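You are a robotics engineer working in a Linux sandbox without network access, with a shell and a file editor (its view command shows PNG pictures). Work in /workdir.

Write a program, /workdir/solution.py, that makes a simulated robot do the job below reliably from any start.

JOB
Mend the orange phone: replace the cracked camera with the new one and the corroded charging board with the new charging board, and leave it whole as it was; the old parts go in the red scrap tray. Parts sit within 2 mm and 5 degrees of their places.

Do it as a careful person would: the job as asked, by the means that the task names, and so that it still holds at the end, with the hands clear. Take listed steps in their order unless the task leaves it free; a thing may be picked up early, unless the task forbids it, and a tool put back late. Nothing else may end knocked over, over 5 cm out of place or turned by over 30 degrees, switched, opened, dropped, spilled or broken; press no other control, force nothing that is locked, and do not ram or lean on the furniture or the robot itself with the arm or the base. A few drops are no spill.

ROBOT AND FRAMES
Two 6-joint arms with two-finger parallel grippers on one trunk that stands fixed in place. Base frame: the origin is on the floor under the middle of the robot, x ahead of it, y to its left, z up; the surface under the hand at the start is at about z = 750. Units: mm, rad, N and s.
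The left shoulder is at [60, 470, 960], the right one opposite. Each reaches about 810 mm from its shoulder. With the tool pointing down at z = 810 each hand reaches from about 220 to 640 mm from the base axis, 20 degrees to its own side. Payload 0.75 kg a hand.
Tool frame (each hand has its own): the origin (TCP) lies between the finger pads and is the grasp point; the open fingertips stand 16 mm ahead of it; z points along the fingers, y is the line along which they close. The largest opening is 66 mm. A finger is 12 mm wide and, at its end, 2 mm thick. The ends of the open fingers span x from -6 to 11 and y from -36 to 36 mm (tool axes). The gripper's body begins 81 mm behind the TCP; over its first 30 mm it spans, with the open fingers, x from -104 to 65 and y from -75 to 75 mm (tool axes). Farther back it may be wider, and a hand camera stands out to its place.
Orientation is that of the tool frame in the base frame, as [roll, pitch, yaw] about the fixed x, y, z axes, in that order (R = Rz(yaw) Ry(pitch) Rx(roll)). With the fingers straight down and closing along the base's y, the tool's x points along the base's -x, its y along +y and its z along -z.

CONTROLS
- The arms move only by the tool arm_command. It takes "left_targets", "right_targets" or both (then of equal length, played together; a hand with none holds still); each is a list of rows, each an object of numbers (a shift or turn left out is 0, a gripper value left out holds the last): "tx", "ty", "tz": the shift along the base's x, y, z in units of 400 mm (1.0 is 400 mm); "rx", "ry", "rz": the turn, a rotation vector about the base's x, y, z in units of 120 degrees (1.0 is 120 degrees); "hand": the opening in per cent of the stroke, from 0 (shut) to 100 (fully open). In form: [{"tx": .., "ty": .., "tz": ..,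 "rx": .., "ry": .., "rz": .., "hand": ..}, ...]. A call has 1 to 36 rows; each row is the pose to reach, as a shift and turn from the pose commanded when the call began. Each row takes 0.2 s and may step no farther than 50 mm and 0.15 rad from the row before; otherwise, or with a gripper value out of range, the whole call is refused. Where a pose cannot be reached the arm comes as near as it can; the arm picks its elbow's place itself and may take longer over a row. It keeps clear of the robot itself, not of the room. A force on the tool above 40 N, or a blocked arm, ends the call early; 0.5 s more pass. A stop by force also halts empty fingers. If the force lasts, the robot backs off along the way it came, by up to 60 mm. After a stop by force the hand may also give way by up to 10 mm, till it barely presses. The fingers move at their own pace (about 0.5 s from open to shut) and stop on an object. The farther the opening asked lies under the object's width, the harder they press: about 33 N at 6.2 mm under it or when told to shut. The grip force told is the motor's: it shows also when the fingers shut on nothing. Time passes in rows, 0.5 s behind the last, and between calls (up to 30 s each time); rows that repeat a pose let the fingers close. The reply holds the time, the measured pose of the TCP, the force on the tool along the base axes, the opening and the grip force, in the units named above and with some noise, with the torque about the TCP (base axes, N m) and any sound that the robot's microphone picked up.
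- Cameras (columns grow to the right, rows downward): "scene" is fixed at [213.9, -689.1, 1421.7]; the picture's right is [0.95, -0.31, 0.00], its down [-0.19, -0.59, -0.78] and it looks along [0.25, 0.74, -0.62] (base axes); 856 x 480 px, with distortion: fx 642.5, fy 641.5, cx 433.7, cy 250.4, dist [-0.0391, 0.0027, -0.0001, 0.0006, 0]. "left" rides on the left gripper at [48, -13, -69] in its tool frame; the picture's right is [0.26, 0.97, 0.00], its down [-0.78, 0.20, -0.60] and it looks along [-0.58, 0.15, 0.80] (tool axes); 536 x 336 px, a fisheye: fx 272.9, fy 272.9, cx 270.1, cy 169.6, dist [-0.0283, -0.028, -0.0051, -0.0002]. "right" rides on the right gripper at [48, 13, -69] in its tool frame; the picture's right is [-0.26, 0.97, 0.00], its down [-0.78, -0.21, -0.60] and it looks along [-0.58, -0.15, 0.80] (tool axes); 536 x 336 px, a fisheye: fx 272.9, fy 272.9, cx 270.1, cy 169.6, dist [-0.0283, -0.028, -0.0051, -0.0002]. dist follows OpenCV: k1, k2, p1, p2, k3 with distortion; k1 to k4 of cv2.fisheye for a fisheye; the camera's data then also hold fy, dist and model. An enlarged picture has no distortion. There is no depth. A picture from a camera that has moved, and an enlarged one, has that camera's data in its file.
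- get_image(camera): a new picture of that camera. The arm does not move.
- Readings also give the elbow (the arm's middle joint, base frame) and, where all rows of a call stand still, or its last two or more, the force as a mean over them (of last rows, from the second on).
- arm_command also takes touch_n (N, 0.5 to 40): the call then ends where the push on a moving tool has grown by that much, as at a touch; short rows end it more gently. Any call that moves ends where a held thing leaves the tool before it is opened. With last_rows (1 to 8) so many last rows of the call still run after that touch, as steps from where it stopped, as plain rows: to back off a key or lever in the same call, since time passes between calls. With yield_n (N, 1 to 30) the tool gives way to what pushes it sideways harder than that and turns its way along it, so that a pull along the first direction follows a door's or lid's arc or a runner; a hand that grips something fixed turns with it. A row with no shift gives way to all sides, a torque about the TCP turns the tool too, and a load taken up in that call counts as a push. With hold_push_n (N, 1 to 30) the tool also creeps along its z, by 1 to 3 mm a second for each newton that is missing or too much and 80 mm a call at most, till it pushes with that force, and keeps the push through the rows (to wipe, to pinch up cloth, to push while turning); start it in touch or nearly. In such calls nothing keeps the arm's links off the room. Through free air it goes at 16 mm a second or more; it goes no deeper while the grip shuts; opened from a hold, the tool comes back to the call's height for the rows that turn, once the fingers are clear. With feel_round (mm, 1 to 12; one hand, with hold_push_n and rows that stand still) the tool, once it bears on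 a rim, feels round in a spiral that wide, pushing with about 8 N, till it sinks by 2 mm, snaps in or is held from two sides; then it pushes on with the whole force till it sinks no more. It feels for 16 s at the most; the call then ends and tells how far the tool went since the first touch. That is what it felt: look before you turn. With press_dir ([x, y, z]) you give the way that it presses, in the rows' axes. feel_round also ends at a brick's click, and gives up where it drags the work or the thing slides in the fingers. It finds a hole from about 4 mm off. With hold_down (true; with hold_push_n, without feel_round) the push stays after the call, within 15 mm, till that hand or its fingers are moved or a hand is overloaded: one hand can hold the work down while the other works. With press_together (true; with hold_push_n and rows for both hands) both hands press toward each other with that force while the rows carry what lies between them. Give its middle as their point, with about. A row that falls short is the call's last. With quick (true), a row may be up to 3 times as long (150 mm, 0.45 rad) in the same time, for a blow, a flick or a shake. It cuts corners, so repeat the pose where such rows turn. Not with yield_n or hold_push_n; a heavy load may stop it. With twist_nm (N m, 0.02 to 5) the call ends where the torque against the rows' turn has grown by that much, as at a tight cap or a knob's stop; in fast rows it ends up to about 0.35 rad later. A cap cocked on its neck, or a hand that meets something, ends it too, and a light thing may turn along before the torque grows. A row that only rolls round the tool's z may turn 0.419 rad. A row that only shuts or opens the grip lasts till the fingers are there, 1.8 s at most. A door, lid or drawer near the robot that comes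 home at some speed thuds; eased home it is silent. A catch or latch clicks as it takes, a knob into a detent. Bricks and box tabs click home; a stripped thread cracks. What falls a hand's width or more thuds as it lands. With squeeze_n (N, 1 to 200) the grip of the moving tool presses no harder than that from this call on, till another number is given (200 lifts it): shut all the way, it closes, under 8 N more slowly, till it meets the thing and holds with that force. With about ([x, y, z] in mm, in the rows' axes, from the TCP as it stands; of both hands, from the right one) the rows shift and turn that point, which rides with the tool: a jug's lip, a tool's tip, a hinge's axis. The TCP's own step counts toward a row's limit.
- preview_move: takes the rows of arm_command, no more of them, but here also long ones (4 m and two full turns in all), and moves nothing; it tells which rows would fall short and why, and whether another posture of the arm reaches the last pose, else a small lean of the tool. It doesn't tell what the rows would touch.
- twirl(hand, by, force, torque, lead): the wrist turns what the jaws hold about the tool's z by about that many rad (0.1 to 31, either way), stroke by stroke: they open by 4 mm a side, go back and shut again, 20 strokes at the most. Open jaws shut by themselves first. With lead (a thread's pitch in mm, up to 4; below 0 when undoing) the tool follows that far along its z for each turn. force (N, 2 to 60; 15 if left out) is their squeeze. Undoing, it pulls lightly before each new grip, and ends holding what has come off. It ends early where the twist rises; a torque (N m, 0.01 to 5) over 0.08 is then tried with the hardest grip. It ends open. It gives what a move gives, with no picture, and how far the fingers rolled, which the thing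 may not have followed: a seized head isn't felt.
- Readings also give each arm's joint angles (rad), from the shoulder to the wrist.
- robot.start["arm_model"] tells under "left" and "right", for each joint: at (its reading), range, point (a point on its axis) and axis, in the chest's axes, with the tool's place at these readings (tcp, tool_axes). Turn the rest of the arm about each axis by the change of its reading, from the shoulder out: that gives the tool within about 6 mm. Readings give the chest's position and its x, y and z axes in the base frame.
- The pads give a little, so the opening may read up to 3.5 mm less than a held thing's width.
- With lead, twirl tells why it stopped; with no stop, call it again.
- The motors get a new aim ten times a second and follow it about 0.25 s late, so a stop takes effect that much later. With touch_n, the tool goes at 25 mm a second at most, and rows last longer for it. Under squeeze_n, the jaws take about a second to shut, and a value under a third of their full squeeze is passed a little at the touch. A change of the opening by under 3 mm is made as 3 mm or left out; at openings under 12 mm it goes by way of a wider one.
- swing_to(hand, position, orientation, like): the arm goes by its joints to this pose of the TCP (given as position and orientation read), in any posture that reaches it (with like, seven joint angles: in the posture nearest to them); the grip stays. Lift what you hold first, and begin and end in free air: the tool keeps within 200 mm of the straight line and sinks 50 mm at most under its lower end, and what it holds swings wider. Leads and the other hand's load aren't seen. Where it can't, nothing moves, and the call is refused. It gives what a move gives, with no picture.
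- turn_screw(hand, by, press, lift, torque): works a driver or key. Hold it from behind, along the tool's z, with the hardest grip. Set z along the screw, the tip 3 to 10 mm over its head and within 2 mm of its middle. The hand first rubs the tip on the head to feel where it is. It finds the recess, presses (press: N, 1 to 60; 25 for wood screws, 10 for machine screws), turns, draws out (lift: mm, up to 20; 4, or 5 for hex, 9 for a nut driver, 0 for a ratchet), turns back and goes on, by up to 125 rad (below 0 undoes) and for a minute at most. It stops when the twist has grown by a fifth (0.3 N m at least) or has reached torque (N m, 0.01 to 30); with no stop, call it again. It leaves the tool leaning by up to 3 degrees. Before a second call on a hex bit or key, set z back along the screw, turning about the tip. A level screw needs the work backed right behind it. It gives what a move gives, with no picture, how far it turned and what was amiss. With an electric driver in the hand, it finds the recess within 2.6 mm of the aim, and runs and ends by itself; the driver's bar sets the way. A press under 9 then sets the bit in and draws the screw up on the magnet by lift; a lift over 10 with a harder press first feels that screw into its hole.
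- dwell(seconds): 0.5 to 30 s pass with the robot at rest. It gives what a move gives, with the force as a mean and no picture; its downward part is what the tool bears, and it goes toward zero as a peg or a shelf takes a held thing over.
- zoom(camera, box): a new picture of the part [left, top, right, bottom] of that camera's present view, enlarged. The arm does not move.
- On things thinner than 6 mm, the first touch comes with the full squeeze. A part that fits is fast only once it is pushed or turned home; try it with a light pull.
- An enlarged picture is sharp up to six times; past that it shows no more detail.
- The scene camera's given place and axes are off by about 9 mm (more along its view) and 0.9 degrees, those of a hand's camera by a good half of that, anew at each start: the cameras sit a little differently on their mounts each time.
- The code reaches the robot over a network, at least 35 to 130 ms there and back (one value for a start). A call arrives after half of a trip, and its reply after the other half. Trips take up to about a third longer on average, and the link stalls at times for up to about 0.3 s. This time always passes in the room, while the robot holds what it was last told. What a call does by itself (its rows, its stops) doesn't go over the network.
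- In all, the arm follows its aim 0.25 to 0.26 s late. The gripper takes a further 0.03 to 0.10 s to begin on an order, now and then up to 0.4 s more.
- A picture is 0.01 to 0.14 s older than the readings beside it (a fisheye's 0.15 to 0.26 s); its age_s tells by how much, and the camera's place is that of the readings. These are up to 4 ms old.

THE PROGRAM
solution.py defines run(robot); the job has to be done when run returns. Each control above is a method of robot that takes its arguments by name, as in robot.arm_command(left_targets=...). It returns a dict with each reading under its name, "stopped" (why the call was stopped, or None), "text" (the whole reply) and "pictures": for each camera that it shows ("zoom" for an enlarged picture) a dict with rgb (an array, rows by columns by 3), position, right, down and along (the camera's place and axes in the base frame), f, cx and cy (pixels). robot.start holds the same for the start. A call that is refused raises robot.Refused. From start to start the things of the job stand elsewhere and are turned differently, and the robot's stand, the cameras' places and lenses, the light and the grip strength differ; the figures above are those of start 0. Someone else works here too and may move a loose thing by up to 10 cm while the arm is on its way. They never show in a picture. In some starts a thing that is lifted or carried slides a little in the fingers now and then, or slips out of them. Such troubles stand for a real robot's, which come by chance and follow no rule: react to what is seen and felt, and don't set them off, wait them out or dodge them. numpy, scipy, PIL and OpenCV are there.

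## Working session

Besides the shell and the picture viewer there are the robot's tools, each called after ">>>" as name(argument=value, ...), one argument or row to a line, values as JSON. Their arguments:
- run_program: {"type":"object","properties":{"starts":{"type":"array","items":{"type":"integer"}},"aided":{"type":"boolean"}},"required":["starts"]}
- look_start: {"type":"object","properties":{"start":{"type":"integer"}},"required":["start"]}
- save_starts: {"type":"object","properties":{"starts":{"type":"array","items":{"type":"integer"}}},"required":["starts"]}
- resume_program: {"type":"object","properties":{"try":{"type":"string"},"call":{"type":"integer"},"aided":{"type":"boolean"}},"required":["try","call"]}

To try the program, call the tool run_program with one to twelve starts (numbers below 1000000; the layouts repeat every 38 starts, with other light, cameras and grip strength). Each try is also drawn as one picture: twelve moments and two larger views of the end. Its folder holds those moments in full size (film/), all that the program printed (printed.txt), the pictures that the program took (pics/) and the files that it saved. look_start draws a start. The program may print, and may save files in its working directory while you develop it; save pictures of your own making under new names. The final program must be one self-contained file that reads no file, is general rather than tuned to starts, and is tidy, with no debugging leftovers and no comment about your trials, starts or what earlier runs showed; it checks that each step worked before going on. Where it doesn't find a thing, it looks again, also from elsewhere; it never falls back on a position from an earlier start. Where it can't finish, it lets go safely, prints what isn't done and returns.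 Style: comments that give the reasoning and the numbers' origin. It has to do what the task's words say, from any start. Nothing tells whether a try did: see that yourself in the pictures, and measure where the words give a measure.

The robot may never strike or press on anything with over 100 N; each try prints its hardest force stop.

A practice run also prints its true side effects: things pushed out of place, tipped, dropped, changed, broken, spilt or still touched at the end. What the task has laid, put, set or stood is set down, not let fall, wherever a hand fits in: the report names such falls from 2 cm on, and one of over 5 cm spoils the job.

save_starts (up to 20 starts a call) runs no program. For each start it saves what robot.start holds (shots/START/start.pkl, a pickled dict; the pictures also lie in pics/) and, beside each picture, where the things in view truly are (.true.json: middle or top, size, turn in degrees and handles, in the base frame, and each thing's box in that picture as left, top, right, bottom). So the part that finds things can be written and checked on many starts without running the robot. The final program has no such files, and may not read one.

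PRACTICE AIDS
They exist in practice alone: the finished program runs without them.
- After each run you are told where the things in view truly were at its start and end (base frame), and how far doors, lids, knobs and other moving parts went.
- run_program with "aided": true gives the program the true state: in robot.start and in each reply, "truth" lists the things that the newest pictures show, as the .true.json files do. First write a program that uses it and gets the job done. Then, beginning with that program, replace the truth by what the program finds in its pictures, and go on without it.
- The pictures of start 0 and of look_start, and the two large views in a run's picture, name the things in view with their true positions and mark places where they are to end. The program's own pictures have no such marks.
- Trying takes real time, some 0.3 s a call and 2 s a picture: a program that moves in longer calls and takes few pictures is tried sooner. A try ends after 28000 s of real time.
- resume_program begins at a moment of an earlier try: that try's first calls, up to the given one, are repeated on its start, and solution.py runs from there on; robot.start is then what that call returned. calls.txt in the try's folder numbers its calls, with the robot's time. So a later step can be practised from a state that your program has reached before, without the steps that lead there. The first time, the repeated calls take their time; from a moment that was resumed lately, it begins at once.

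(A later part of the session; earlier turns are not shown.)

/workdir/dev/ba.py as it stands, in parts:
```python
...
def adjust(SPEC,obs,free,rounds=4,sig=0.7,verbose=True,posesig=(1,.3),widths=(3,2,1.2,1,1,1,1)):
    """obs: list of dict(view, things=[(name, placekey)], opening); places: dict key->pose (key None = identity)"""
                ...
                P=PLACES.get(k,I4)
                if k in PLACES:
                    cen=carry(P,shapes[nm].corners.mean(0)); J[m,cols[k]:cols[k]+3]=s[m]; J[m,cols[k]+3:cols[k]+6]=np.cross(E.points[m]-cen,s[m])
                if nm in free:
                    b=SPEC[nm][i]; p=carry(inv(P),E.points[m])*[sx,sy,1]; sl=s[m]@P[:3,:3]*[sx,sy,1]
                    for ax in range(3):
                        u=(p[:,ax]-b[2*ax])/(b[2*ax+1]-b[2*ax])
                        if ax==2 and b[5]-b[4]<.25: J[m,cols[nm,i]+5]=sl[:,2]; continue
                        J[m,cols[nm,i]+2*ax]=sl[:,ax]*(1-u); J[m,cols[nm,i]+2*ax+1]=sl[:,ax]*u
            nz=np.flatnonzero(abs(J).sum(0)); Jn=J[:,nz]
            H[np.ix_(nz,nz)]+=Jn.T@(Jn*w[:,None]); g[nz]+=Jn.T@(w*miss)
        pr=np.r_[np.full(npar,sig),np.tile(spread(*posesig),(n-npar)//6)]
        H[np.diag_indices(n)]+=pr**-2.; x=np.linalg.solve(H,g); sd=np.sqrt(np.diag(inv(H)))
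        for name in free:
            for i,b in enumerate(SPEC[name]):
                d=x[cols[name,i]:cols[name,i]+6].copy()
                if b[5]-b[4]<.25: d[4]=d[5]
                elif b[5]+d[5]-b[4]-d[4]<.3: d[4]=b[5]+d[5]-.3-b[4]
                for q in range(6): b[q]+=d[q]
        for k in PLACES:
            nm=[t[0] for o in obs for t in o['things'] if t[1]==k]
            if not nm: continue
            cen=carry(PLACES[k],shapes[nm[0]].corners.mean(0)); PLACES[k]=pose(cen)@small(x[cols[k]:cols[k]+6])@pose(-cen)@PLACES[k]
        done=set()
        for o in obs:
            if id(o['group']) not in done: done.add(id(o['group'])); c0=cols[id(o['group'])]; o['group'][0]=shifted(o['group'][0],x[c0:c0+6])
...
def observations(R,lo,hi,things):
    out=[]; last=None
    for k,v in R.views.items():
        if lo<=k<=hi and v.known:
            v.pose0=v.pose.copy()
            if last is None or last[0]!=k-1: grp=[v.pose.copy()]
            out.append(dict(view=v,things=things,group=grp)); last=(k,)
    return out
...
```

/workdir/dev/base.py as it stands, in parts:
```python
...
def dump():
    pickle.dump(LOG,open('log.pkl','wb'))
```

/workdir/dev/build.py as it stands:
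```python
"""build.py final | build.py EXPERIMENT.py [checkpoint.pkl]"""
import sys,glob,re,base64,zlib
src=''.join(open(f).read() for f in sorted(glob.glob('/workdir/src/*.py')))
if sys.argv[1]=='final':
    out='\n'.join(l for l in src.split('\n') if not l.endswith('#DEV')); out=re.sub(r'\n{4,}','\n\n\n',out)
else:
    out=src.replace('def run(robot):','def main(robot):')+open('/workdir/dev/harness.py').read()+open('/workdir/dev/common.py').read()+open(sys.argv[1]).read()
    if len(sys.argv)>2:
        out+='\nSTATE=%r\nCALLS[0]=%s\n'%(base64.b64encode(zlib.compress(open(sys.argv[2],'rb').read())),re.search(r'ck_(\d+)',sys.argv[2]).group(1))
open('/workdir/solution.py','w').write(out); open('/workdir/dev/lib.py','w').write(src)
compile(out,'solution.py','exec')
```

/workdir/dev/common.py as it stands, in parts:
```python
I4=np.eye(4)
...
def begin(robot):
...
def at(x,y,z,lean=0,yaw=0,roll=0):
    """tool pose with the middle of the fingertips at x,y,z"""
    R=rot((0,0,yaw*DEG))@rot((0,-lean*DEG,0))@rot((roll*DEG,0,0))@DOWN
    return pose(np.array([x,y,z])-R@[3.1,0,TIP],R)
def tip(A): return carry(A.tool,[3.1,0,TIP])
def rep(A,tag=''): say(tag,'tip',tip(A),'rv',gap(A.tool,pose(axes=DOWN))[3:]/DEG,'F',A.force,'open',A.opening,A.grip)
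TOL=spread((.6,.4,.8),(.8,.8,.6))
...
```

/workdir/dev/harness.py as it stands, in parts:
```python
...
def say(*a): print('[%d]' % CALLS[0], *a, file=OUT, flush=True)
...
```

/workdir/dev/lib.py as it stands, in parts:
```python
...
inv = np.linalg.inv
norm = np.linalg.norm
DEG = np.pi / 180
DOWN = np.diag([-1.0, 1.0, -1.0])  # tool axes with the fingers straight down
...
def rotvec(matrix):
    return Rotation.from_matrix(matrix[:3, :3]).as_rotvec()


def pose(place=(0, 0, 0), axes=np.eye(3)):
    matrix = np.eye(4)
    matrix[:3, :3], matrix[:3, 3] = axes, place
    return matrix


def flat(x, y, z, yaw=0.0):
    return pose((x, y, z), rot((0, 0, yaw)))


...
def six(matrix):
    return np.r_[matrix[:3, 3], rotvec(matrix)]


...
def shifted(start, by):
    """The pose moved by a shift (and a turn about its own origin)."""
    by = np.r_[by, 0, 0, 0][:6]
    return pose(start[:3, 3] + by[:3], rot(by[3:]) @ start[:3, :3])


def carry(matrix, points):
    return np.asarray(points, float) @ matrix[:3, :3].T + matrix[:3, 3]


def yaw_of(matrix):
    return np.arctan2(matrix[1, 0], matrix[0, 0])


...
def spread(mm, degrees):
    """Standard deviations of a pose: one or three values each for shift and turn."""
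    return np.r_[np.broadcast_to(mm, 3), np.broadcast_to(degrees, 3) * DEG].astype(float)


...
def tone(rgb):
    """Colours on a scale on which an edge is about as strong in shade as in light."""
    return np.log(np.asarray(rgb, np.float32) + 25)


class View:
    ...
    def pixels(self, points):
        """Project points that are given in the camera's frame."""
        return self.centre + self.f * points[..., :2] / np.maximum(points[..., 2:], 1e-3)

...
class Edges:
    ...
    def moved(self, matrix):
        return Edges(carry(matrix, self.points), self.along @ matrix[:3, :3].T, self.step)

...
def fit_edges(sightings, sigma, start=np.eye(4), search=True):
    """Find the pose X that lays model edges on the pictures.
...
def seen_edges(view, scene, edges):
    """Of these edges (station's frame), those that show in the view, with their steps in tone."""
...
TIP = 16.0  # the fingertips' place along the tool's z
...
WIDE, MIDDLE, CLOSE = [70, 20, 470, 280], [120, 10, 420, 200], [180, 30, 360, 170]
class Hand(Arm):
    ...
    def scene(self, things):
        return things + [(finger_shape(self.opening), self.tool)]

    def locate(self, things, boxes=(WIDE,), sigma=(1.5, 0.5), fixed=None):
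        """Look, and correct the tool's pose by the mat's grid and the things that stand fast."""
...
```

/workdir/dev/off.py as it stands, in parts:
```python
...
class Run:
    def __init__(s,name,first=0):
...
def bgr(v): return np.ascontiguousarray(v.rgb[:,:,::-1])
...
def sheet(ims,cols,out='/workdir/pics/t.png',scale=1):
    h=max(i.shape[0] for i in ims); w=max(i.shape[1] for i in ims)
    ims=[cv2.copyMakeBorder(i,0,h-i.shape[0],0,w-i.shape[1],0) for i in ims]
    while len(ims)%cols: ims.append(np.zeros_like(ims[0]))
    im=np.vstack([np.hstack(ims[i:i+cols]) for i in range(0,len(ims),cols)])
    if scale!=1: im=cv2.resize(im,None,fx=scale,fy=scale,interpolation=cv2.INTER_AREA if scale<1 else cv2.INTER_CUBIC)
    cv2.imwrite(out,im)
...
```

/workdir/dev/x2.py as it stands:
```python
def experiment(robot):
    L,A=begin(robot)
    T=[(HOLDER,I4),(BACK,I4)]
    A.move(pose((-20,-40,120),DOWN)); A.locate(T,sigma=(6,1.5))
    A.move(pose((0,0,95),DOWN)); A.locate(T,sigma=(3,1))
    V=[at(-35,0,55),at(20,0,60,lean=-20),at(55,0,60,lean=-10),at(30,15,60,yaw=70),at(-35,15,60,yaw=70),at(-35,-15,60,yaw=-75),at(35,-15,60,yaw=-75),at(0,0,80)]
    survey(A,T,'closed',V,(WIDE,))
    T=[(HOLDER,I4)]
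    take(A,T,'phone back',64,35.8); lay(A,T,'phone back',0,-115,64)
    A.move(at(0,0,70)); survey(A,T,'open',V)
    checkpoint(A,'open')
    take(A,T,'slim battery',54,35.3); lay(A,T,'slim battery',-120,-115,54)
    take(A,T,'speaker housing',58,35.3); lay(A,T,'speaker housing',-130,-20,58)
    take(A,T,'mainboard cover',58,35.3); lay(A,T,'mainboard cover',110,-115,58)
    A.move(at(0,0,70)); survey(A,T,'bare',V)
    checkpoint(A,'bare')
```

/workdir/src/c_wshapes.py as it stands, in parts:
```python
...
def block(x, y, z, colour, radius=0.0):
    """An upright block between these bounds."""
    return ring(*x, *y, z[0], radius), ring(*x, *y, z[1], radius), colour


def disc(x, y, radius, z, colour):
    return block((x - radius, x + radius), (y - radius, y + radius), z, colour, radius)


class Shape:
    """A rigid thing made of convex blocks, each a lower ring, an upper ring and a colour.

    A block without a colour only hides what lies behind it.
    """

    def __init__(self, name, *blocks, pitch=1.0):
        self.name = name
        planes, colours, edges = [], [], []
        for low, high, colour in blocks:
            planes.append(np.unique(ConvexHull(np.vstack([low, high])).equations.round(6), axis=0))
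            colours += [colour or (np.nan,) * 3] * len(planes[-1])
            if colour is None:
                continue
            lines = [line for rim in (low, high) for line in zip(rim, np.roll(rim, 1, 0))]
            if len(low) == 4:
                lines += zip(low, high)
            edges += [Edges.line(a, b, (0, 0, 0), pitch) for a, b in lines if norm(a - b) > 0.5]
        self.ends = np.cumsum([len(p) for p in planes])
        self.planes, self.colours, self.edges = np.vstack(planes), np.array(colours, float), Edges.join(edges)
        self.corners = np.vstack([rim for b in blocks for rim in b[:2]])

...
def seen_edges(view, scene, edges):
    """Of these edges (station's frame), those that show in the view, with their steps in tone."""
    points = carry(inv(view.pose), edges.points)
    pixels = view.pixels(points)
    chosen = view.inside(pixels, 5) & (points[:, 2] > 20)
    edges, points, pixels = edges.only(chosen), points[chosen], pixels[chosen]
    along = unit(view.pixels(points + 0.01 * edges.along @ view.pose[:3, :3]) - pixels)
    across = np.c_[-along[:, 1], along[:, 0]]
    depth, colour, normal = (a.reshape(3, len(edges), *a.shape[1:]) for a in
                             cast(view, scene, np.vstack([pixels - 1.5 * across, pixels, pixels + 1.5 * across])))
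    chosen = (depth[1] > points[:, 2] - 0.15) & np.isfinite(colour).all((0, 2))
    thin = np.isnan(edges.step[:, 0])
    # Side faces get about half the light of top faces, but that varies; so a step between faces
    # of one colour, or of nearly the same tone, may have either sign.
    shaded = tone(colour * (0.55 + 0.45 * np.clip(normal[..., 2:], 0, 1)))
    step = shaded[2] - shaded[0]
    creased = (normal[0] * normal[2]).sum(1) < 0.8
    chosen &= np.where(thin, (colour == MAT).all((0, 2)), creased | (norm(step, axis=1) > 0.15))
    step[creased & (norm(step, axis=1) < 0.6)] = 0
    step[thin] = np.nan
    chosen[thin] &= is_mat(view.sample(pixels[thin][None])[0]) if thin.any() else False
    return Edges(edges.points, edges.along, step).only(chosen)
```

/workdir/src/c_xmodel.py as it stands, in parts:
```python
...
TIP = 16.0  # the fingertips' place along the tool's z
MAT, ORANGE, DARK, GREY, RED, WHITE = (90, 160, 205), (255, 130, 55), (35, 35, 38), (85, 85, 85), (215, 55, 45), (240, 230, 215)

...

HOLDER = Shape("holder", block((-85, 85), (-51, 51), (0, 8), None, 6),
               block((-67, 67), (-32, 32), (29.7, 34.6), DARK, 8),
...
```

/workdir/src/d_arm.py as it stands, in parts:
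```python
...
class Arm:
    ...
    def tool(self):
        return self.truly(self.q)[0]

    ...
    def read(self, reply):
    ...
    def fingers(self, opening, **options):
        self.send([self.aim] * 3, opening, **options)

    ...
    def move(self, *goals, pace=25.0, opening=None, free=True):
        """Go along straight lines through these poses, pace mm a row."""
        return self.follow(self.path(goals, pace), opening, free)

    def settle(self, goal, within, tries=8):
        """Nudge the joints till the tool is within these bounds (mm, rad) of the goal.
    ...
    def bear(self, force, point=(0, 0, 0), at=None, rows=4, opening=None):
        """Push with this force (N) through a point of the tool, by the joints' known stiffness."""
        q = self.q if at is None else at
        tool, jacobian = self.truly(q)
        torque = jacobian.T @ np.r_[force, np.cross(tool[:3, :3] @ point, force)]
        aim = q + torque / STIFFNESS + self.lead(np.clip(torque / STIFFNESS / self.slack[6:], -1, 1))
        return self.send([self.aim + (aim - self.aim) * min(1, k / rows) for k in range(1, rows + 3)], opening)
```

View /workdir/pics/t.png

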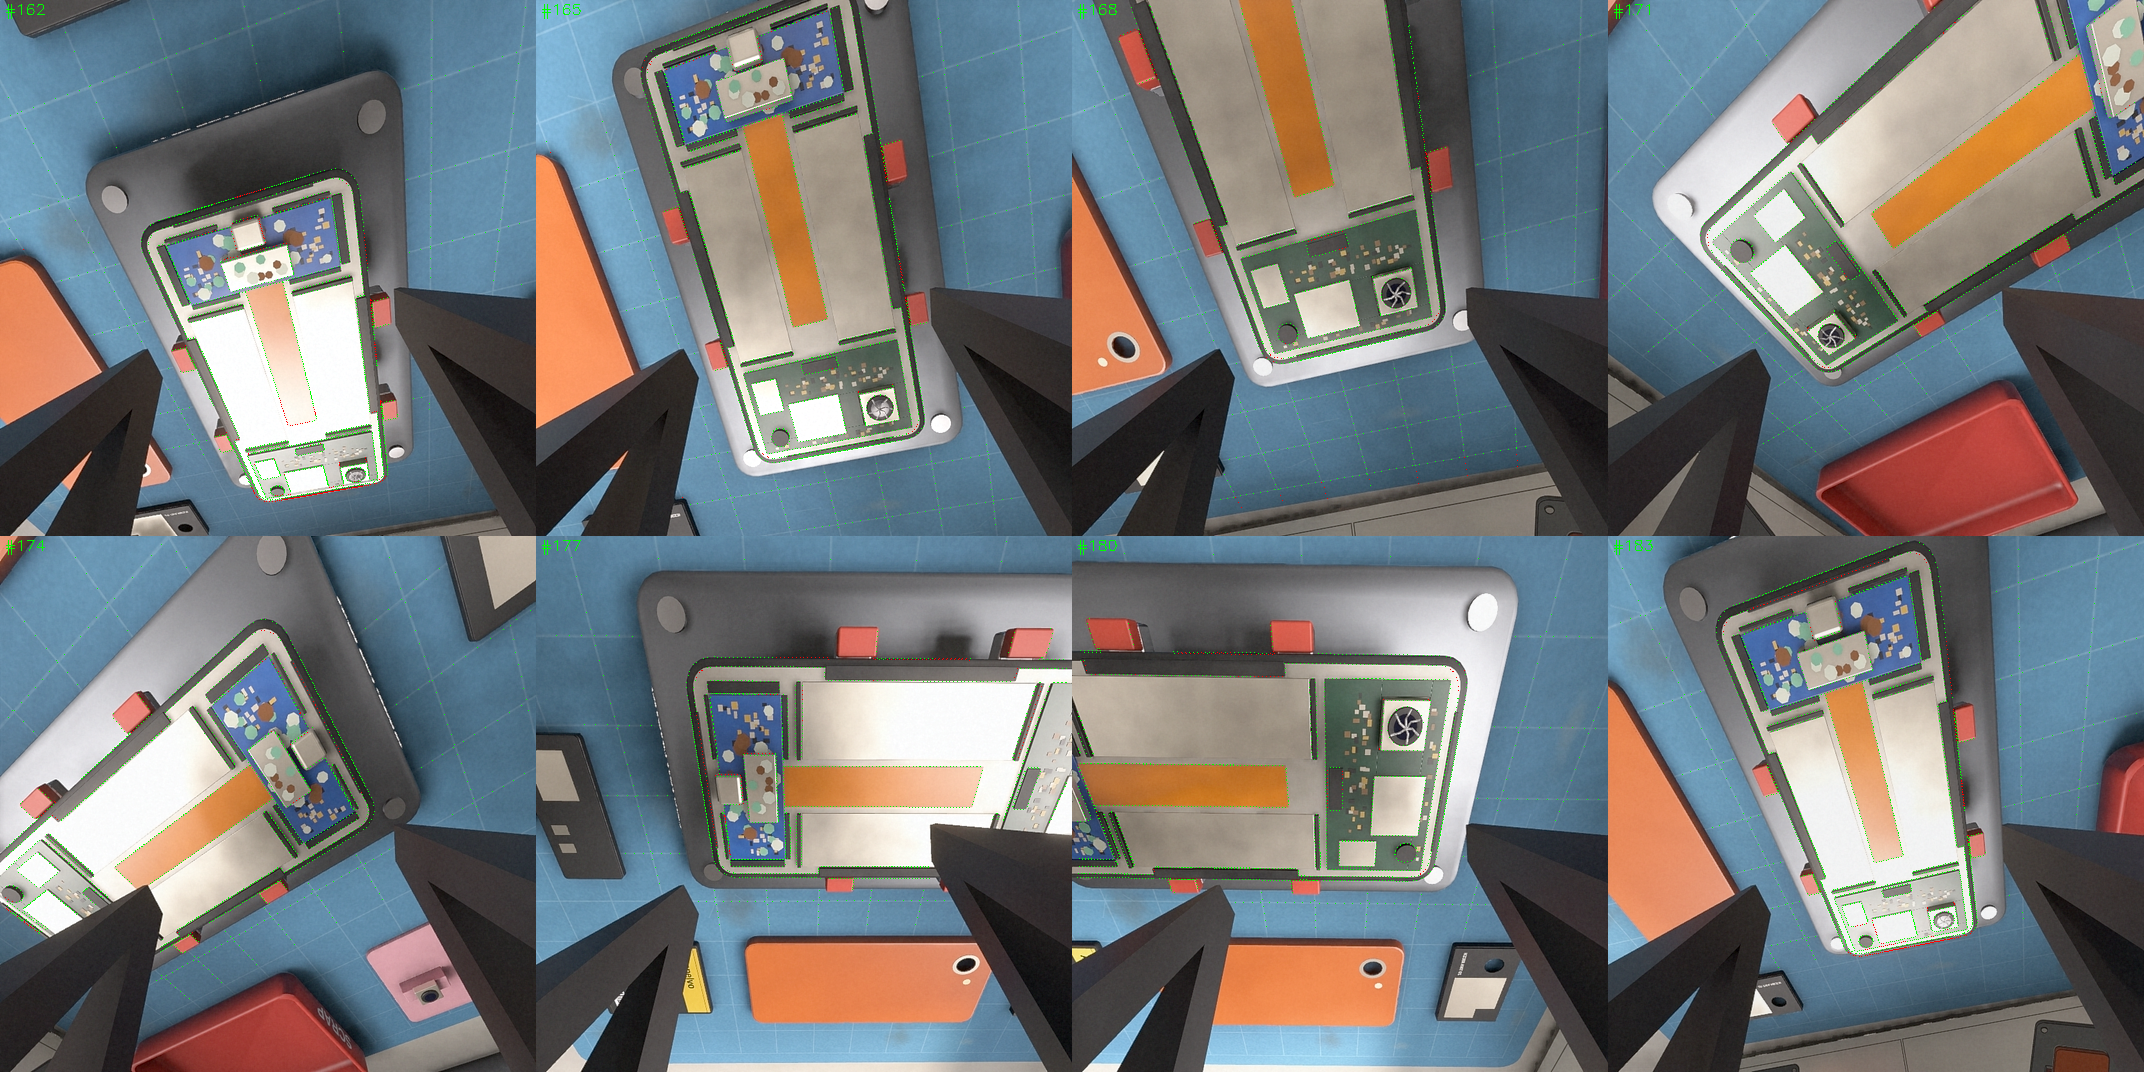

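```bash
cd /workdir; python3 - <<'E'
s=open('src/c_wshapes.py').read()
s=s.replace("    creased = (normal[0] * normal[2]).sum(1) < 0.8\n","    creased = ((normal[0] * normal[2]).sum(1) < 0.8) & (colour[[0, 2]].max((0, 2)) > 180)  # none shows on dark things\n")
s=s.replace("creased | (norm(step, axis=1) > 0.15))","creased | (norm(tone(colour[2]) - tone(colour[0]), axis=1) > 0.15))")
open('src/c_wshapes.py','w').write(s)
s=open('dev/ba.py').read()
s=s.replace("J[m,cols[nm,i]+2*ax]=sl[:,ax]*(1-u);","J[m,cols[nm,i]+2*ax]=sl[:,ax]*(1-u)*(ax<2 or 'z' in b[8]);")
s=s.replace("                elif b[5]+d[5]-b[4]-d[4]<.3: d[4]=b[5]+d[5]-.3-b[4]","                elif b[5]+d[5]-b[4]-d[4]<.3: d[5]=b[4]+d[4]+.3-b[5]")
open('dev/ba.py','w').write(s)
E
python3 dev/build.py dev/x2.py
cat > dev/spec.py <<'E'
D=(35,35,38); G=(95,95,95); RD=(215,55,45); ST=(190,180,165); GR=(45,85,60); BL=(35,75,170); FX=(215,125,35); YE=(235,200,70); WH=(235,230,225); OR=(255,130,55); BE=(200,185,165)
SPEC=dict(
holder=[[-85,85,-51,51,0,8,G,6,'s'],[-82,-74,40,48,8,9,None,4,'xy'],[17,26.7,32.3,38,30,32,RD,0,'xyz'],[17,27,32,39,8,29,None,0,'xy'],
  [-66.8,66.8,-31.9,31.9,30.5,32.9,D,7.5,'z']],
chassis=[[-64.8,64.8,-30,30,32.95,33,ST,6,''],[-62.1,-60.6,8,24,33,34,D,0,'y'],[-41.3,-39.8,8,24,33,34,D,0,'y'],[-61,-42,24.3,27,33,34,D,0,'y'],
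  [-37.7,-36.2,8,27,33,34,D,0,'y'],[26.2,27.6,8,27,33,34,D,0,'y'],[-30,20,27.3,31,33,33.5,D,0,'y'],[64.3,65.6,-20,20,33,33.5,D,0,'x'],
  [30,62,-27,27,33,33.8,GR,0,''],[44,59,-14,4,33.8,35.2,ST,0,''],[34,46,-25,-16,33.8,35,ST,0,''],[31,35,-6,6,33.8,34.9,D,0,''],[52.7,59.3,-23.3,-16.7,33.8,35,D,3.3,'']],
camera=[[45,57,11,23,33.3,37,ST,0,''],[46.6,55.4,12.6,21.4,37,38.3,D,4.4,'']],
board=[[-60.5,-41.5,-24,24,33.1,33.9,BL,0,''],[-52.5,-43.5,-10,10,33.9,36.7,ST,0,''],[-61.5,-54.2,-4.2,4.2,33.9,36.5,ST,0,''],[-41.5,18.3,-6,6,33.05,33.25,FX,0,'']],
cover=[[28,64,-29,29,33.2,37.9,D,1,''],[32,60,-17,8,37.9,38,BE,0,''],[32,49,-25,-10,37.9,38,BE,0,'']],
battery=[[-36,26,-27,27,33.5,38.1,D,1.5,''],[11.8,25.2,-25,25,38.1,38.2,YE,0,''],[-29,-21.4,-21.6,10.1,38.1,38.2,WH,0,'']],
speaker=[[-64,-38,-29,29,33.2,38,D,1,''],[-60,-44.3,6,24.4,38,38.1,BE,0,''],[-59.5,-53.3,-7.8,-3.6,38,38.1,BE,0,''],[-59.5,-53.3,-15.8,-11.6,38,38.1,BE,0,'']],
back=[[-67,67,-32,32,33.2,38.9,OR,8,''],[-66.4,66.4,-31.4,31.4,38.9,39.5,OR,7.4,''],[44,58,10,24,39.5,39.6,WH,7,''],[46.2,55.8,12.2,21.8,39.6,39.7,D,4.8,''],[53,57,2,6,39.5,39.6,WH,2,'']],
)
E
cat > dev/t.py <<'E'
from ba import *
from spec import *
R=Run('010_start4'); S=Run('010_start11')
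base=[('holder',None),('chassis',None)]
bare=base+[('camera',None),('board',None)]
opn=bare+[('cover',None),('battery',None),('speaker',None)]
cl=[('holder',None),('back',None)]
obs=observations(R,159,183,bare)+observations(S,161,185,bare)+observations(S,55,79,opn)+observations(R,60,84,opn[:-1]+[('speaker','sp')])+observations(R,13,30,cl)+observations(S,13,30,cl)
PLACES['sp']=pose((0,0,.7))
adjust(SPEC,obs,list(SPEC),6)
print(six(PLACES['sp']))
pickle.dump(SPEC,open('dev/spec.pkl','wb'))
E
time python3 dev/t.py | cut -c1-150
```

```text
holder
   [-85.0, 85.0, -51.0, 51.0, 0.0, 8.0] (95, 95, 95) n 0 hit 0.00 rms 0.00 sd [0.7 0.7 0.7 0.7 0.7 0.7]
   [-82.0, -74.0, 40.0, 48.0, 8.0, 9.0] None n 0 hit 0.00 rms 0.00 sd [0.7 0.7 0.7 0.7 0.7 0.7]
   [17.02, 26.89, 32.44, 38.17, 31.71, 32.01] (215, 55, 45) n 5558 hit 0.94 rms 0.41 sd [0.  0.  0.  0.  0.1 0. ]
   [17.0, 27.0, 32.0, 39.0, 8.0, 29.0] None n 0 hit 0.00 rms 0.00 sd [0.7 0.7 0.7 0.7 0.7 0.7]
   [-66.85, 66.93, -31.91, 31.95, 31.67, 32.15] (35, 35, 38) n 10457 hit 0.91 rms 0.35 sd [0.  0.  0.  0.  0.2 0. ]
chassis
   [-64.97, 65.06, -29.97, 29.98, 32.87, 32.92] (190, 180, 165) n 12049 hit 0.99 rms 0.27 sd [0.  0.  0.  0.  0.7 0. ]
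   [-62.15, -60.42, 7.98, 23.84, 33.0, 33.62] (35, 35, 38) n 1670 hit 0.96 rms 0.33 sd [0.  0.  0.  0.  0.7 0. ]
   [-41.69, -39.81, 7.93, 24.01, 33.0, 33.3] (35, 35, 38) n 1365 hit 1.00 rms 0.41 sd [0.1 0.  0.  0.  0.7 0. ]
   [-60.89, -41.81, 24.18, 26.96, 33.0, 33.3] (35, 35, 38) n 1898 hit 1.00 rms 0.30 sd [0.  0.  0.  0.  0.7 0. ]
   [-37.69, -35.96, 7.92, 26.99, 33.0, 33.45] (35, 35, 38) n 3115 hit 0.99 rms 0.41 sd [0.  0.  0.  0.  0.7 0. ]
   [26.15, 27.65, 7.95, 27.01, 33.0, 33.3] (35, 35, 38) n 3130 hit 0.96 rms 0.34 sd [0.  0.  0.  0.  0.7 0. ]
   [-30.06, 20.12, 27.2, 31.79, 33.0, 33.3] (35, 35, 38) n 10418 hit 0.91 rms 0.50 sd [0.  0.  0.  0.  0.7 0. ]
   [64.32, 66.67, -20.38, 20.02, 33.0, 33.3] (35, 35, 38) n 7022 hit 0.85 rms 0.51 sd [0.  0.  0.3 0.1 0.7 0. ]
   [29.86, 62.15, -27.15, 27.03, 33.0, 33.3] (45, 85, 60) n 6022 hit 0.89 rms 0.37 sd [0.  0.  0.  0.  0.7 0. ]
   [44.09, 59.02, -13.96, 3.87, 33.8, 34.79] (190, 180, 165) n 2641 hit 0.91 rms 0.36 sd [0.  0.  0.  0.  0.7 0. ]
   [34.09, 46.07, -24.96, -16.15, 33.8, 34.59] (190, 180, 165) n 1499 hit 0.90 rms 0.36 sd [0.  0.  0.  0.  0.7 0.1]
   [30.88, 35.04, -6.08, 6.07, 33.8, 34.2] (35, 35, 38) n 1250 hit 0.85 rms 0.39 sd [0.  0.  0.  0.  0.7 0.1]
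   [52.55, 59.82, -23.34, -16.77, 33.8, 34.32] (35, 35, 38) n 714 hit 0.95 rms 0.45 sd [0.  0.1 0.1 0.  0.7 0.1]
camera
   [45.01, 56.95, 11.1, 22.71, 33.3, 36.68] (190, 180, 165) n 1778 hit 0.81 rms 0.42 sd [0.  0.  0.  0.  0.7 0.1]
   [46.37, 55.72, 12.45, 21.48, 37.0, 37.3] (35, 35, 38) n 681 hit 0.99 rms 0.27 sd [0.  0.1 0.  0.  0.7 0.1]
board
   [-60.46, -41.5, -24.02, 24.19, 33.1, 33.51] (35, 75, 170) n 3338 hit 0.96 rms 0.44 sd [0.  0.  0.  0.  0.7 0. ]
   [-52.45, -43.45, -9.87, 9.79, 33.9, 36.37] (190, 180, 165) n 2113 hit 0.91 rms 0.40 sd [0.  0.  0.  0.  0.7 0. ]
   [-61.38, -54.13, -4.16, 3.68, 33.9, 36.11] (190, 180, 165) n 719 hit 0.79 rms 0.56 sd [0.1 0.  0.  0.  0.7 0.1]
   [-41.69, 18.36, -5.95, 6.07, 32.8, 33.0] (215, 125, 35) n 5857 hit 0.96 rms 0.20 sd [0.7 0.  0.  0.  0.7 0. ]
cover
   [27.09, 63.82, -28.86, 29.03, 33.2, 37.71] (35, 35, 38) n 2356 hit 0.56 rms 0.47 sd [0.  0.  0.  0.  0.7 0.1]
   [31.88, 60.08, -17.11, 8.09, 37.85, 37.95] (200, 185, 165) n 4563 hit 1.00 rms 0.14 sd [0.  0.  0.  0.  0.7 0. ]
   [31.87, 49.08, -25.08, -10.0, 37.86, 37.96] (200, 185, 165) n 1940 hit 1.00 rms 0.16 sd [0.  0.  0.  0.7 0.7 0. ]
battery
   [-36.46, 25.96, -26.94, 27.0, 33.5, 37.02] (35, 35, 38) n 2198 hit 0.71 rms 0.35 sd [0.  0.  0.  0.  0.7 0.1]
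   [11.7, 25.06, -24.98, 25.0, 38.03, 38.13] (235, 200, 70) n 7290 hit 0.99 rms 0.25 sd [0.  0.  0.  0.  0.7 0. ]
   [-29.12, -21.62, -21.56, 10.02, 37.94, 38.04] (235, 230, 225) n 4500 hit 1.00 rms 0.16 sd [0.  0.  0.  0.  0.7 0. ]
speaker
   [-63.44, -37.72, -28.74, 29.18, 33.2, 37.78] (35, 35, 38) n 2079 hit 0.77 rms 0.30 sd [0.  0.  0.  0.  0.7 0. ]
   [-58.58, -44.45, 6.09, 24.22, 37.97, 38.07] (200, 185, 165) n 2823 hit 1.00 rms 0.13 sd [0.  0.  0.  0.  0.7 0. ]
   [-59.57, -53.42, -7.88, -3.73, 37.91, 38.01] (200, 185, 165) n 768 hit 1.00 rms 0.12 sd [0.  0.  0.  0.  0.7 0.1]
   [-59.56, -53.42, -15.86, -11.71, 37.9, 38.0] (200, 185, 165) n 726 hit 1.00 rms 0.13 sd [0.  0.  0.  0.  0.7 0.1]
back
   [-66.66, 67.06, -31.73, 31.86, 33.2, 39.03] (255, 130, 55) n 941 hit 0.78 rms 0.48 sd [0.  0.7 0.1 0.  0.7 0.4]
   [-66.63, 67.45, -31.68, 31.85, 38.9, 39.2] (255, 130, 55) n 5597 hit 0.67 rms 0.55 sd [0.  0.1 0.  0.  0.7 0.1]
   [43.8, 58.05, 9.95, 24.19, 39.49, 39.59] (235, 230, 225) n 992 hit 0.98 rms 0.23 sd [0.1 0.1 0.  0.  0.7 0.1]
   [45.83, 56.01, 12.12, 22.02, 39.4, 39.5] (35, 35, 38) n 0 hit 0.00 rms 0.00 sd [0.7 0.7 0.7 0.7 0.7 0.7]
   [52.89, 56.89, 2.13, 6.07, 39.33, 39.43] (235, 230, 225) n 496 hit 0.99 rms 0.19 sd [0.1 0.1 0.1 0.1 0.7 0.1]
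[-0.65 -0.02  1.29 -0.   -0.    0.01]
real	1m28.324s
user	2m45.751s
sys	0m6.721s
```

```bash
cd /workdir; python3 - <<'E'
s=open('src/c_xmodel.py').read()
a=s.index('HOLDER = Shape')
s=s[:a]+'''def mirrored(*blocks, axis=1):
    flip = np.where(np.arange(3) == axis, -1, 1)
    return blocks + tuple((low * flip, high * flip, colour) for low, high, colour in blocks)


def label(x, y, z, colour):
    return block(x, y, (z - 0.1, z), colour)


# The phone's parts as they sit in it, measured by triangulation from many hand-camera pictures:
# the origin lies on the mat under the phone's middle, and x points to the camera's end.
HOLDER = Shape("holder", block((-85, 85), (-51, 51), (0, 8), GREY, 6), block((-67, 67), (-32, 32), (31.6, 32.3), DARK, 8),
               *mirrored(*mirrored(block((17, 27), (32.4, 38.2), (31.6, 32), RED), block((17, 27), (32, 39), (8, 29), None),
                                   disc(78, 44, 5, (8, 9), None)), axis=0), blunt=1, pitch=1.5)
CHASSIS = Shape("chassis", block((-65, 65), (-30, 30), (32.8, 32.9), STEEL, 6),
                *mirrored(block((-62.1, -60.6), (8, 24), (33, 33.6), DARK), block((-41.3, -39.8), (8, 24), (33, 33.4), DARK),
                          block((-60.9, -41.8), (24.2, 27), (33, 33.4), DARK), block((-37.7, -36.1), (8, 27), (33, 33.5), DARK),
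                          block((26.1, 27.6), (8, 27), (33, 33.4), DARK), block((-30, 20), (27.2, 31), (32.8, 33.2), DARK)),
                *mirrored(block((64.3, 66), (-20, 20), (32.8, 33.2), DARK), axis=0),
                block((30, 62), (-27, 27), (33, 33.4), GREEN), block((44, 59), (-14, 4), (33.4, 34.8), STEEL),
                block((34, 46), (-25, -16), (33.4, 34.6), STEEL), block((31, 35), (-6, 6), (33.4, 34.2), DARK), pitch=1.5)
CAMERA = Shape("camera", block((45, 57), (11, 23), (33.1, 36.7), STEEL), disc(51, 17, 4.5, (36.7, 37.6), DARK), pitch=0.5)
BOARD = Shape("board", block((-60.5, -41.5), (-24, 24), (33, 33.6), BLUE), block((-52.5, -43.5), (-10, 10), (33.6, 36.5), STEEL),
              block((-61.5, -54.2), (-4.1, 4.1), (33.6, 36.1), STEEL), label((-41.5, 18.4), (-6, 6), 33.1, COPPER))
COVER = Shape("cover", block((28, 64), (-29, 29), (33.1, 37.8), DARK, 1), label((32, 60), (-17, 8), 38, STEEL),
              label((32, 49), (-25, -10), 38, STEEL))
BATTERY = Shape("battery", block((-36, 26), (-27, 27), (33.5, 37.6), DARK, 1.5), label((11.7, 25.1), (-25, 25), 38.1, YELLOW),
                label((-29.1, -21.6), (-21.6, 10), 38.1, WHITE))
SPEAKER = Shape("speaker", block((-63.6, -37.7), (-29, 29), (33.1, 37.8), DARK, 1), label((-58.5, -44.5), (6.1, 24.2), 38, STEEL),
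                label((-59.5, -53.5), (-7.8, -3.8), 38, STEEL), label((-59.5, -53.5), (-15.8, -11.8), 38, STEEL))
BACK = Shape("back", block((-67, 67), (-32, 32), (33.1, 39), ORANGE, 8), disc(51, 17, 7, (39.4, 39.55), WHITE),
             disc(51, 17, 5, (39.55, 39.6), None), disc(55, 4, 2, (39.4, 39.5), WHITE))
SHAPES = {s.name: s for s in (HOLDER, CHASSIS, CAMERA, BOARD, COVER, BATTERY, SPEAKER, BACK)}  #DEV
'''
s=s.replace("MAT, ORANGE, DARK, GREY, RED, WHITE = (90, 160, 205), (255, 130, 55), (35, 35, 38), (85, 85, 85), (215, 55, 45), (240, 230, 215)","""MAT, ORANGE, DARK, GREY = (90, 160, 205), (255, 130, 55), (35, 35, 38), (95, 95, 95)
RED, WHITE, STEEL, GREEN = (215, 55, 45), (235, 230, 225), (190, 180, 165), (45, 85, 60)
BLUE, COPPER, YELLOW = (35, 75, 170), (215, 125, 35), (235, 200, 70)""")
open('src/c_xmodel.py','w').write(s)
s=open('src/c_wshapes.py').read()
s=s.replace("def __init__(self, name, *blocks, pitch=1.0):","def __init__(self, name, *blocks, blunt=0, pitch=1.0):")
s=s.replace("    A block without a colour only hides what lies behind it.\n","    A block without a colour only hides what lies behind it. The first blocks, as many as are\n    called blunt, have no edges sharp enough to measure by.\n")
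s=s.replace("            if colour is None:\n                continue","            if colour is None or len(planes) <= blunt:\n                continue")
open('src/c_wshapes.py','w').write(s)
E
cat > dev/t.py <<'E'
from off import *
R=Run('010_start11'); V=R.views
def crop(v,p,h=45,k=5):
    c=v.pixels(carry(inv(v.pose),p)).round().astype(int); im=cv2.getRectSubPix(bgr(v),(2*h,2*h),(float(c[0]),float(c[1])))
    im=cv2.resize(im,None,fx=k,fy=k,interpolation=cv2.INTER_CUBIC); return (255*(im/255)**.7).astype(np.uint8)
print([(k,v.pose[:3,3].round()) for k,v in V.items() if k<40 and v.known])
S=Run('010_start4').views
sheet([crop(V[38],[-64,-25,36],60,4),crop(V[38],[-64,28,36],60,4),crop(S[162],[51,17,36],30,8),crop(S[162],[-52,0,36],60,4),crop(V[58],[-62,25,36],60,4),crop(S[171],[51,17,36],30,8)],3)
E
python3 dev/build.py dev/x2.py; python3 dev/t.py
```

```text
[(11, array([-74., -26., 177.])), (13, array([-43.,  15., 152.])), (16, array([-74.,  16., 128.])), (18, array([  3.,  11., 146.])), (20, array([ 29.,  16., 138.])), (22, array([ -5., -18., 130.])), (24, array([-65., -16., 133.])), (26, array([-32.,  27., 134.])), (28, array([ 39.,  28., 133.])), (30, array([-42.,  16., 150.])), (32, array([-40.,  17., 150.])), (34, array([-41.,  17., 124.])), (37, array([-42.,  16., 108.])), (38, array([-42.,  16., 108.]))]
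```

View /workdir/pics/t.png

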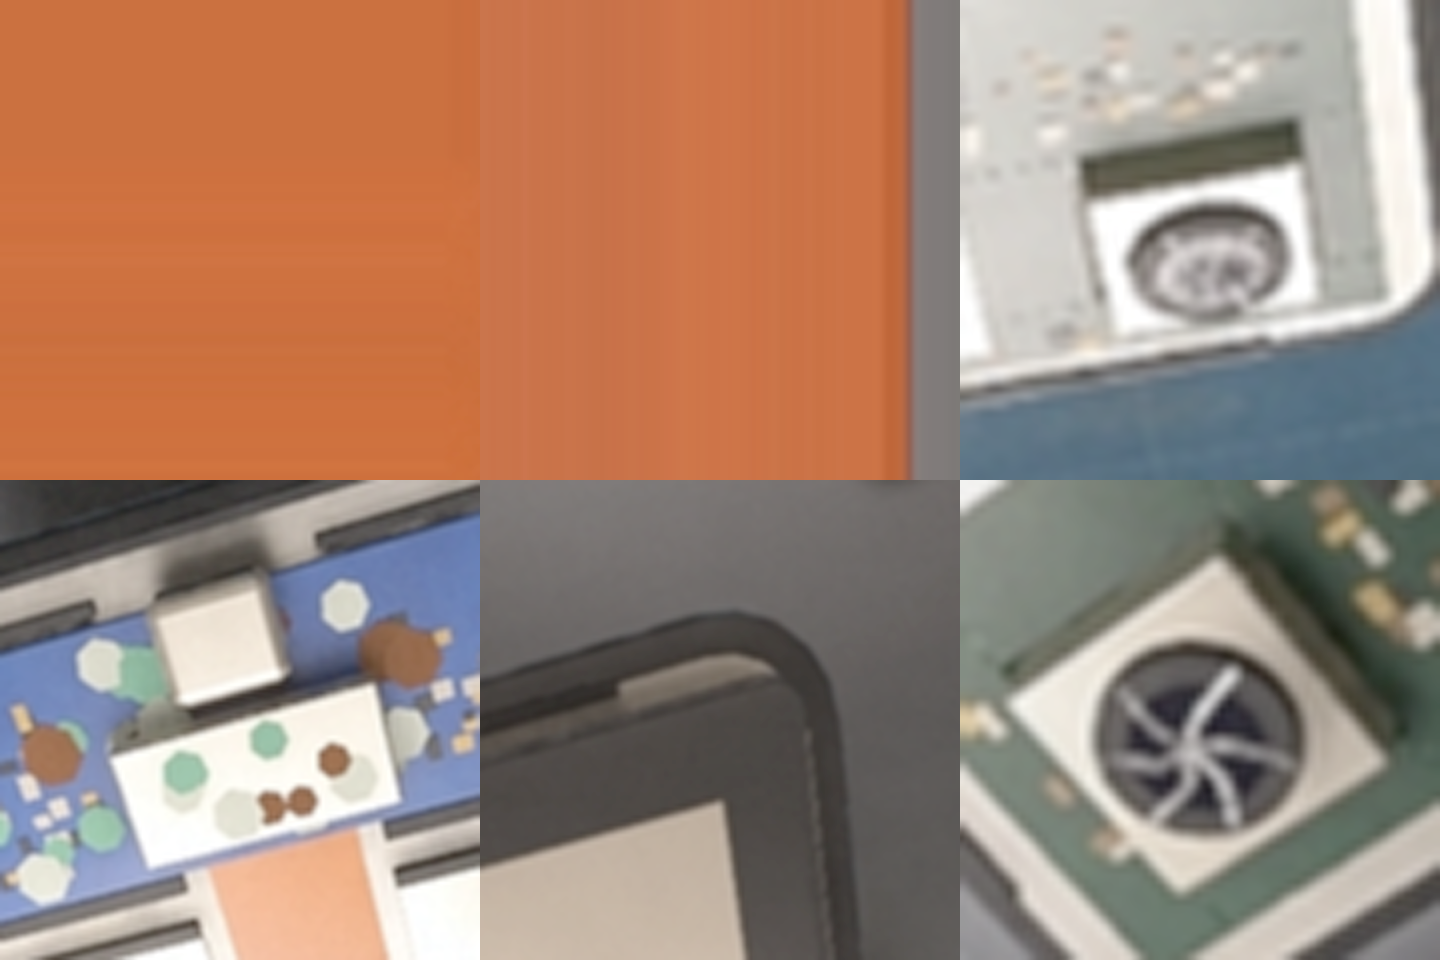

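```bash
cd /workdir; cat >> dev/common.py <<'E'
def measure(views,shape,place,scene,sigma,centre=None,search=True):
    centre=pose(shape.corners.mean(0) if centre is None else centre)
    for k in range(2):
        S=[(v,inv(v.pose)@place@centre,seen_edges(v,scene+[(shape,place)],shape.edges.moved(place)).moved(inv(place@centre))) for v in views]
        X,share,err=fit_edges(S,sigma,search=search and not k); place=place@centre@X@inv(centre)
    return place,share,err
def off(place,g): return np.r_[carry(place,g)-g,rotvec(place)/DEG]
def heard(A):
    h=[l[7:] for t in A.heard for l in t.split('\n') if l.startswith('heard')]; A.heard=[]; return h
E
cat > dev/x4.py <<'E'
SETS={450:[(0,0,0),(1,0,0),(0,1,0),(-2,0,0),(0,-2,0),(0,0,3)],500:[(0,0,0),(-1,-1,0),(1.5,0,0),(0,1.5,0),(3,0,0),(0,0,-1.5)]}
def experiment(robot):
    L,A=begin(robot)
    T=[(HOLDER,I4),(BACK,I4)]
    A.move(pose((-20,-40,120),DOWN)); A.locate(T,sigma=(6,1.5))
    A.move(pose((0,0,95),DOWN)); A.locate(T,sigma=(3,1))
    stack=[CAMERA,BOARD,COVER,SPEAKER,BATTERY,BACK]
    for shape,g,w,spot in ((BACK,(0,0,35.3),64,(0,-115)),(BATTERY,(-5,0,34.6),54,(-120,-115)),(SPEAKER,(-51,0,34.6),58,(-130,-20)),(COVER,(46,0,34.6),58,(110,-115)),(CAMERA,(51,17,34.2),12,(-130,40)),(BOARD,(-48,0,34.2),20,(-20,-180))):
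        g=np.array(g,float); say('=====',shape.name); stack.remove(shape)
        F=[(HOLDER,I4),(CHASSIS,I4)]; T=F+[(s,I4) for s in stack]
        lean=8 if C0[0]+g[0]>520 else 0
        A.move(at(*g[:2],70,lean)); place=I4
        A.fingers(min(66,w+7))
        A.move(at(*g[:2],48,lean)); V=A.locate(T+[(shape,I4)],(WIDE,MIDDLE),sigma=(2,.7))
        place,sh,err=measure(V,shape,I4,A.scene(T),spread(1,1.5),g); say('found',off(place,g),sh)
        c=carry(place,g); yaw=yaw_of(place)/DEG
        for k in range(4):
            A.move(at(*c[:2],42,lean,yaw)); A.settle(at(*c[:2],42,lean,yaw),TOL)
            A.move(at(*c,lean,yaw),pace=2,free=False); rep(A,'down')
            if tip(A)[2]<c[2]+1: break
        A.fingers(0); rep(A,'grip')
        def look():
            V=A.locate(T+[(shape,A.tool@hold)],(WIDE,MIDDLE),fixed=T)
            p,sh,err=measure(V,shape,A.tool@hold,A.scene(T),spread((1.5,.7,1),(1.5,2,1.5)),g); say('   part',off(p,g),round(sh,2)); return inv(A.tool)@p
        def pull():
            q=A.q.copy(); z=tip(A)[2]
            for f in (2,3,4,6,9,12,16,20):
                A.bear(np.array([0,0,f]),at=q,rows=2); h=heard(A)
                if h or tip(A)[2]>z+2.5: say('   pull',f,h,tip(A)); break
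        hold=inv(A.tool)@place; hold=look(); pull()
        for dx,dy,da in SETS[C0[0]]:
            want=pose(g)@flat(dx,dy,0,da*DEG)@pose(-g)
            A.move(shifted(want,(0,0,7))@inv(hold),pace=4); hold=look()
            goal=want@inv(hold)
            A.move(shifted(goal,(0,0,4))); A.settle(shifted(goal,(0,0,4)),TOL); heard(A)
            A.move(goal,pace=1.5,free=False); say('TRY',(dx,dy,da),off(A.tool@hold,g),A.force,heard(A))
            q=A.q.copy()
            for f in (2,4,7,10,15,22):
                A.bear(np.array([0,0,-f]),(3.1,0,TIP),at=q,rows=2); h=heard(A); say('   press',f,off(A.tool@hold,g),A.force,h)
                if h: break
            A.bear(np.zeros(3),rows=2); hold=look(); pull()
        A.move(at(*g[:2],60,lean),pace=8)
        if shape is BOARD: break
        A.move(at(*spot,60,lean),at(*spot,15,lean)); A.move(at(*spot,g[2]-33,lean),pace=3,free=False); A.fingers(min(66,w+8)); A.move(at(*spot,60,lean))
E
python3 dev/build.py dev/x4.py
```

```text
(no output)
```

>>> run_program(
  starts=[4,12],
  aided=true,
)

```text
start 4: the program ran to its end; ended at 1072 s after 838 calls; force stops 0; side effects: ph port old is still touched; picture: runs/011_start4/film.png
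truly, at the start (base frame, mm): phone chassis middle [450.0, -194.0, 782.0], turned -90.0 degrees; new camera middle [401.0, -49.0, 764.0], turned -90.0 degrees; new charging board middle [339.0, -49.0, 763.0], turned -90.0 degrees; phone back middle [450.0, -194.0, 786.0], turned -90.0 degrees; red scrap tray top [520.0, -49.0, 754.0], turned -90.0 degrees; cleaning caddy middle [450.0, 147.0, 761.0], turned -90.0 degrees; scrap tray middle [520.0, -49.0, 760.0], turned -90.0 degrees; battery cell middle [325.0, -455.0, 763.0], turned -90.0 degrees; battery cell middle [325.0, -489.0, 763.0], turned -90.0 degrees; contact plate middle [440.0, -500.0, 762.0], turned -90.0 degrees; battery cell middle [325.0, -523.0, 763.0], turned -90.0 degrees; cell spacer middle [545.0, -500.0, 760.0], turned -90.0 degrees; leaflet middle [712.0, -216.0, 883.0], turned -88.0 degrees; battery cell middle [325.0, -557.0, 763.0], turned -90.0 degrees; battery cell middle [325.0, -591.0, 763.0], turned -90.0 degrees; battery cell middle [325.0, -625.0, 763.0], turned -90.0 degrees
truly, at the end (base frame, mm): phone chassis middle [450.0, -194.0, 782.0], turned -90.0 degrees; new camera middle [401.0, -49.0, 764.0], turned -90.0 degrees; new charging board middle [339.0, -49.0, 763.0], turned -90.0 degrees; mainboard cover middle [561.0, -310.0, 753.0], turned -90.0 degrees; speaker housing middle [321.0, -212.0, 753.0], turned -90.0 degrees; slim battery middle [333.0, -302.0, 752.0], turned -90.0 degrees; phone back middle [456.0, -310.0, 753.0], turned -90.0 degrees; cracked camera middle [318.0, -153.0, 753.0], turned -90.0 degrees; corroded charging board middle [429.0, -194.0, 811.0], turned -89.0 degrees; red scrap tray top [520.0, -49.0, 754.0], turned -90.0 degrees; scrap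 tray middle [520.0, -49.0, 760.0], turned -90.0 degrees; battery cell middle [325.0, -455.0, 763.0], turned -90.0 degrees; leaflet middle [712.0, -216.0, 883.0], turned -88.0 degrees; battery cell middle [325.0, -489.0, 763.0], turned -90.0 degrees; contact plate middle [440.0, -500.0, 762.0], turned -90.0 degrees; polishing cloth middle [437.0, 439.0, 769.0], its own corners [[398.0, 439.0, 751.0], [456.0, 363.0, 751.0], [380.0, 464.0, 776.0], [455.0, 559.0, 751.0]], 23% lying open

start 12: the program ran to its end; ended at 787 s after 600 calls; force stops 0; side effects: none; picture: runs/011_start12/film.png
truly, at the start (base frame, mm): phone chassis middle [500.0, -144.0, 782.0], turned -90.0 degrees; new camera middle [451.0, 1.0, 764.0], turned -90.0 degrees; new charging board middle [389.0, 1.0, 763.0], turned -90.0 degrees; phone back middle [500.0, -144.0, 786.0], turned -90.0 degrees; cracked camera middle [551.0, -127.0, 786.0], turned -90.0 degrees; red scrap tray top [570.0, 1.0, 754.0], turned -90.0 degrees; battery cell middle [375.0, -405.0, 763.0], turned -90.0 degrees; battery cell middle [375.0, -439.0, 763.0], turned -90.0 degrees; cleaning caddy middle [500.0, 197.0, 761.0], turned -90.0 degrees; battery cell middle [375.0, -473.0, 763.0], turned -90.0 degrees; scrap tray middle [570.0, 1.0, 760.0], turned -90.0 degrees; contact plate middle [490.0, -450.0, 762.0], turned -90.0 degrees; battery cell middle [375.0, -507.0, 763.0], turned -90.0 degrees; battery cell middle [375.0, -541.0, 763.0], turned -90.0 degrees; battery cell middle [375.0, -575.0, 763.0], turned -90.0 degrees; cell spacer middle [595.0, -450.0, 760.0], turned -90.0 degrees
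truly, at the end (base frame, mm): phone chassis middle [500.0, -144.0, 782.0], turned -90.0 degrees; new charging board middle [389.0, 1.0, 763.0], turned -90.0 degrees; mainboard cover middle [573.0, -153.0, 774.0], turned -96.0 degrees; speaker housing middle [449.0, -144.0, 786.0], turned -89.0 degrees; slim battery middle [401.0, -166.0, 758.0], turned -90.0 degrees; phone back middle [496.0, -258.0, 753.0], turned -90.0 degrees; cracked camera middle [551.0, -127.0, 786.0], turned -90.0 degrees; corroded charging board middle [478.0, -144.0, 785.0], turned -90.0 degrees; red scrap tray top [570.0, 1.0, 754.0], turned -90.0 degrees; scrap tray middle [570.0, 1.0, 760.0], turned -90.0 degrees; leaflet middle [840.0, -147.0, 883.0], turned -86.0 degrees; cell spacer middle [595.0, -450.0, 760.0], turned -90.0 degrees; cleaning caddy middle [500.0, 197.0, 761.0], turned -90.0 degrees; contact plate middle [490.0, -450.0, 762.0], turned -90.0 degrees; battery cell middle [375.0, -405.0, 763.0], turned -90.0 degrees; battery cell middle [375.0, -439.0, 763.0], turned -90.0 degrees
EXC Trouble("a place is out of the arm's reach")
```

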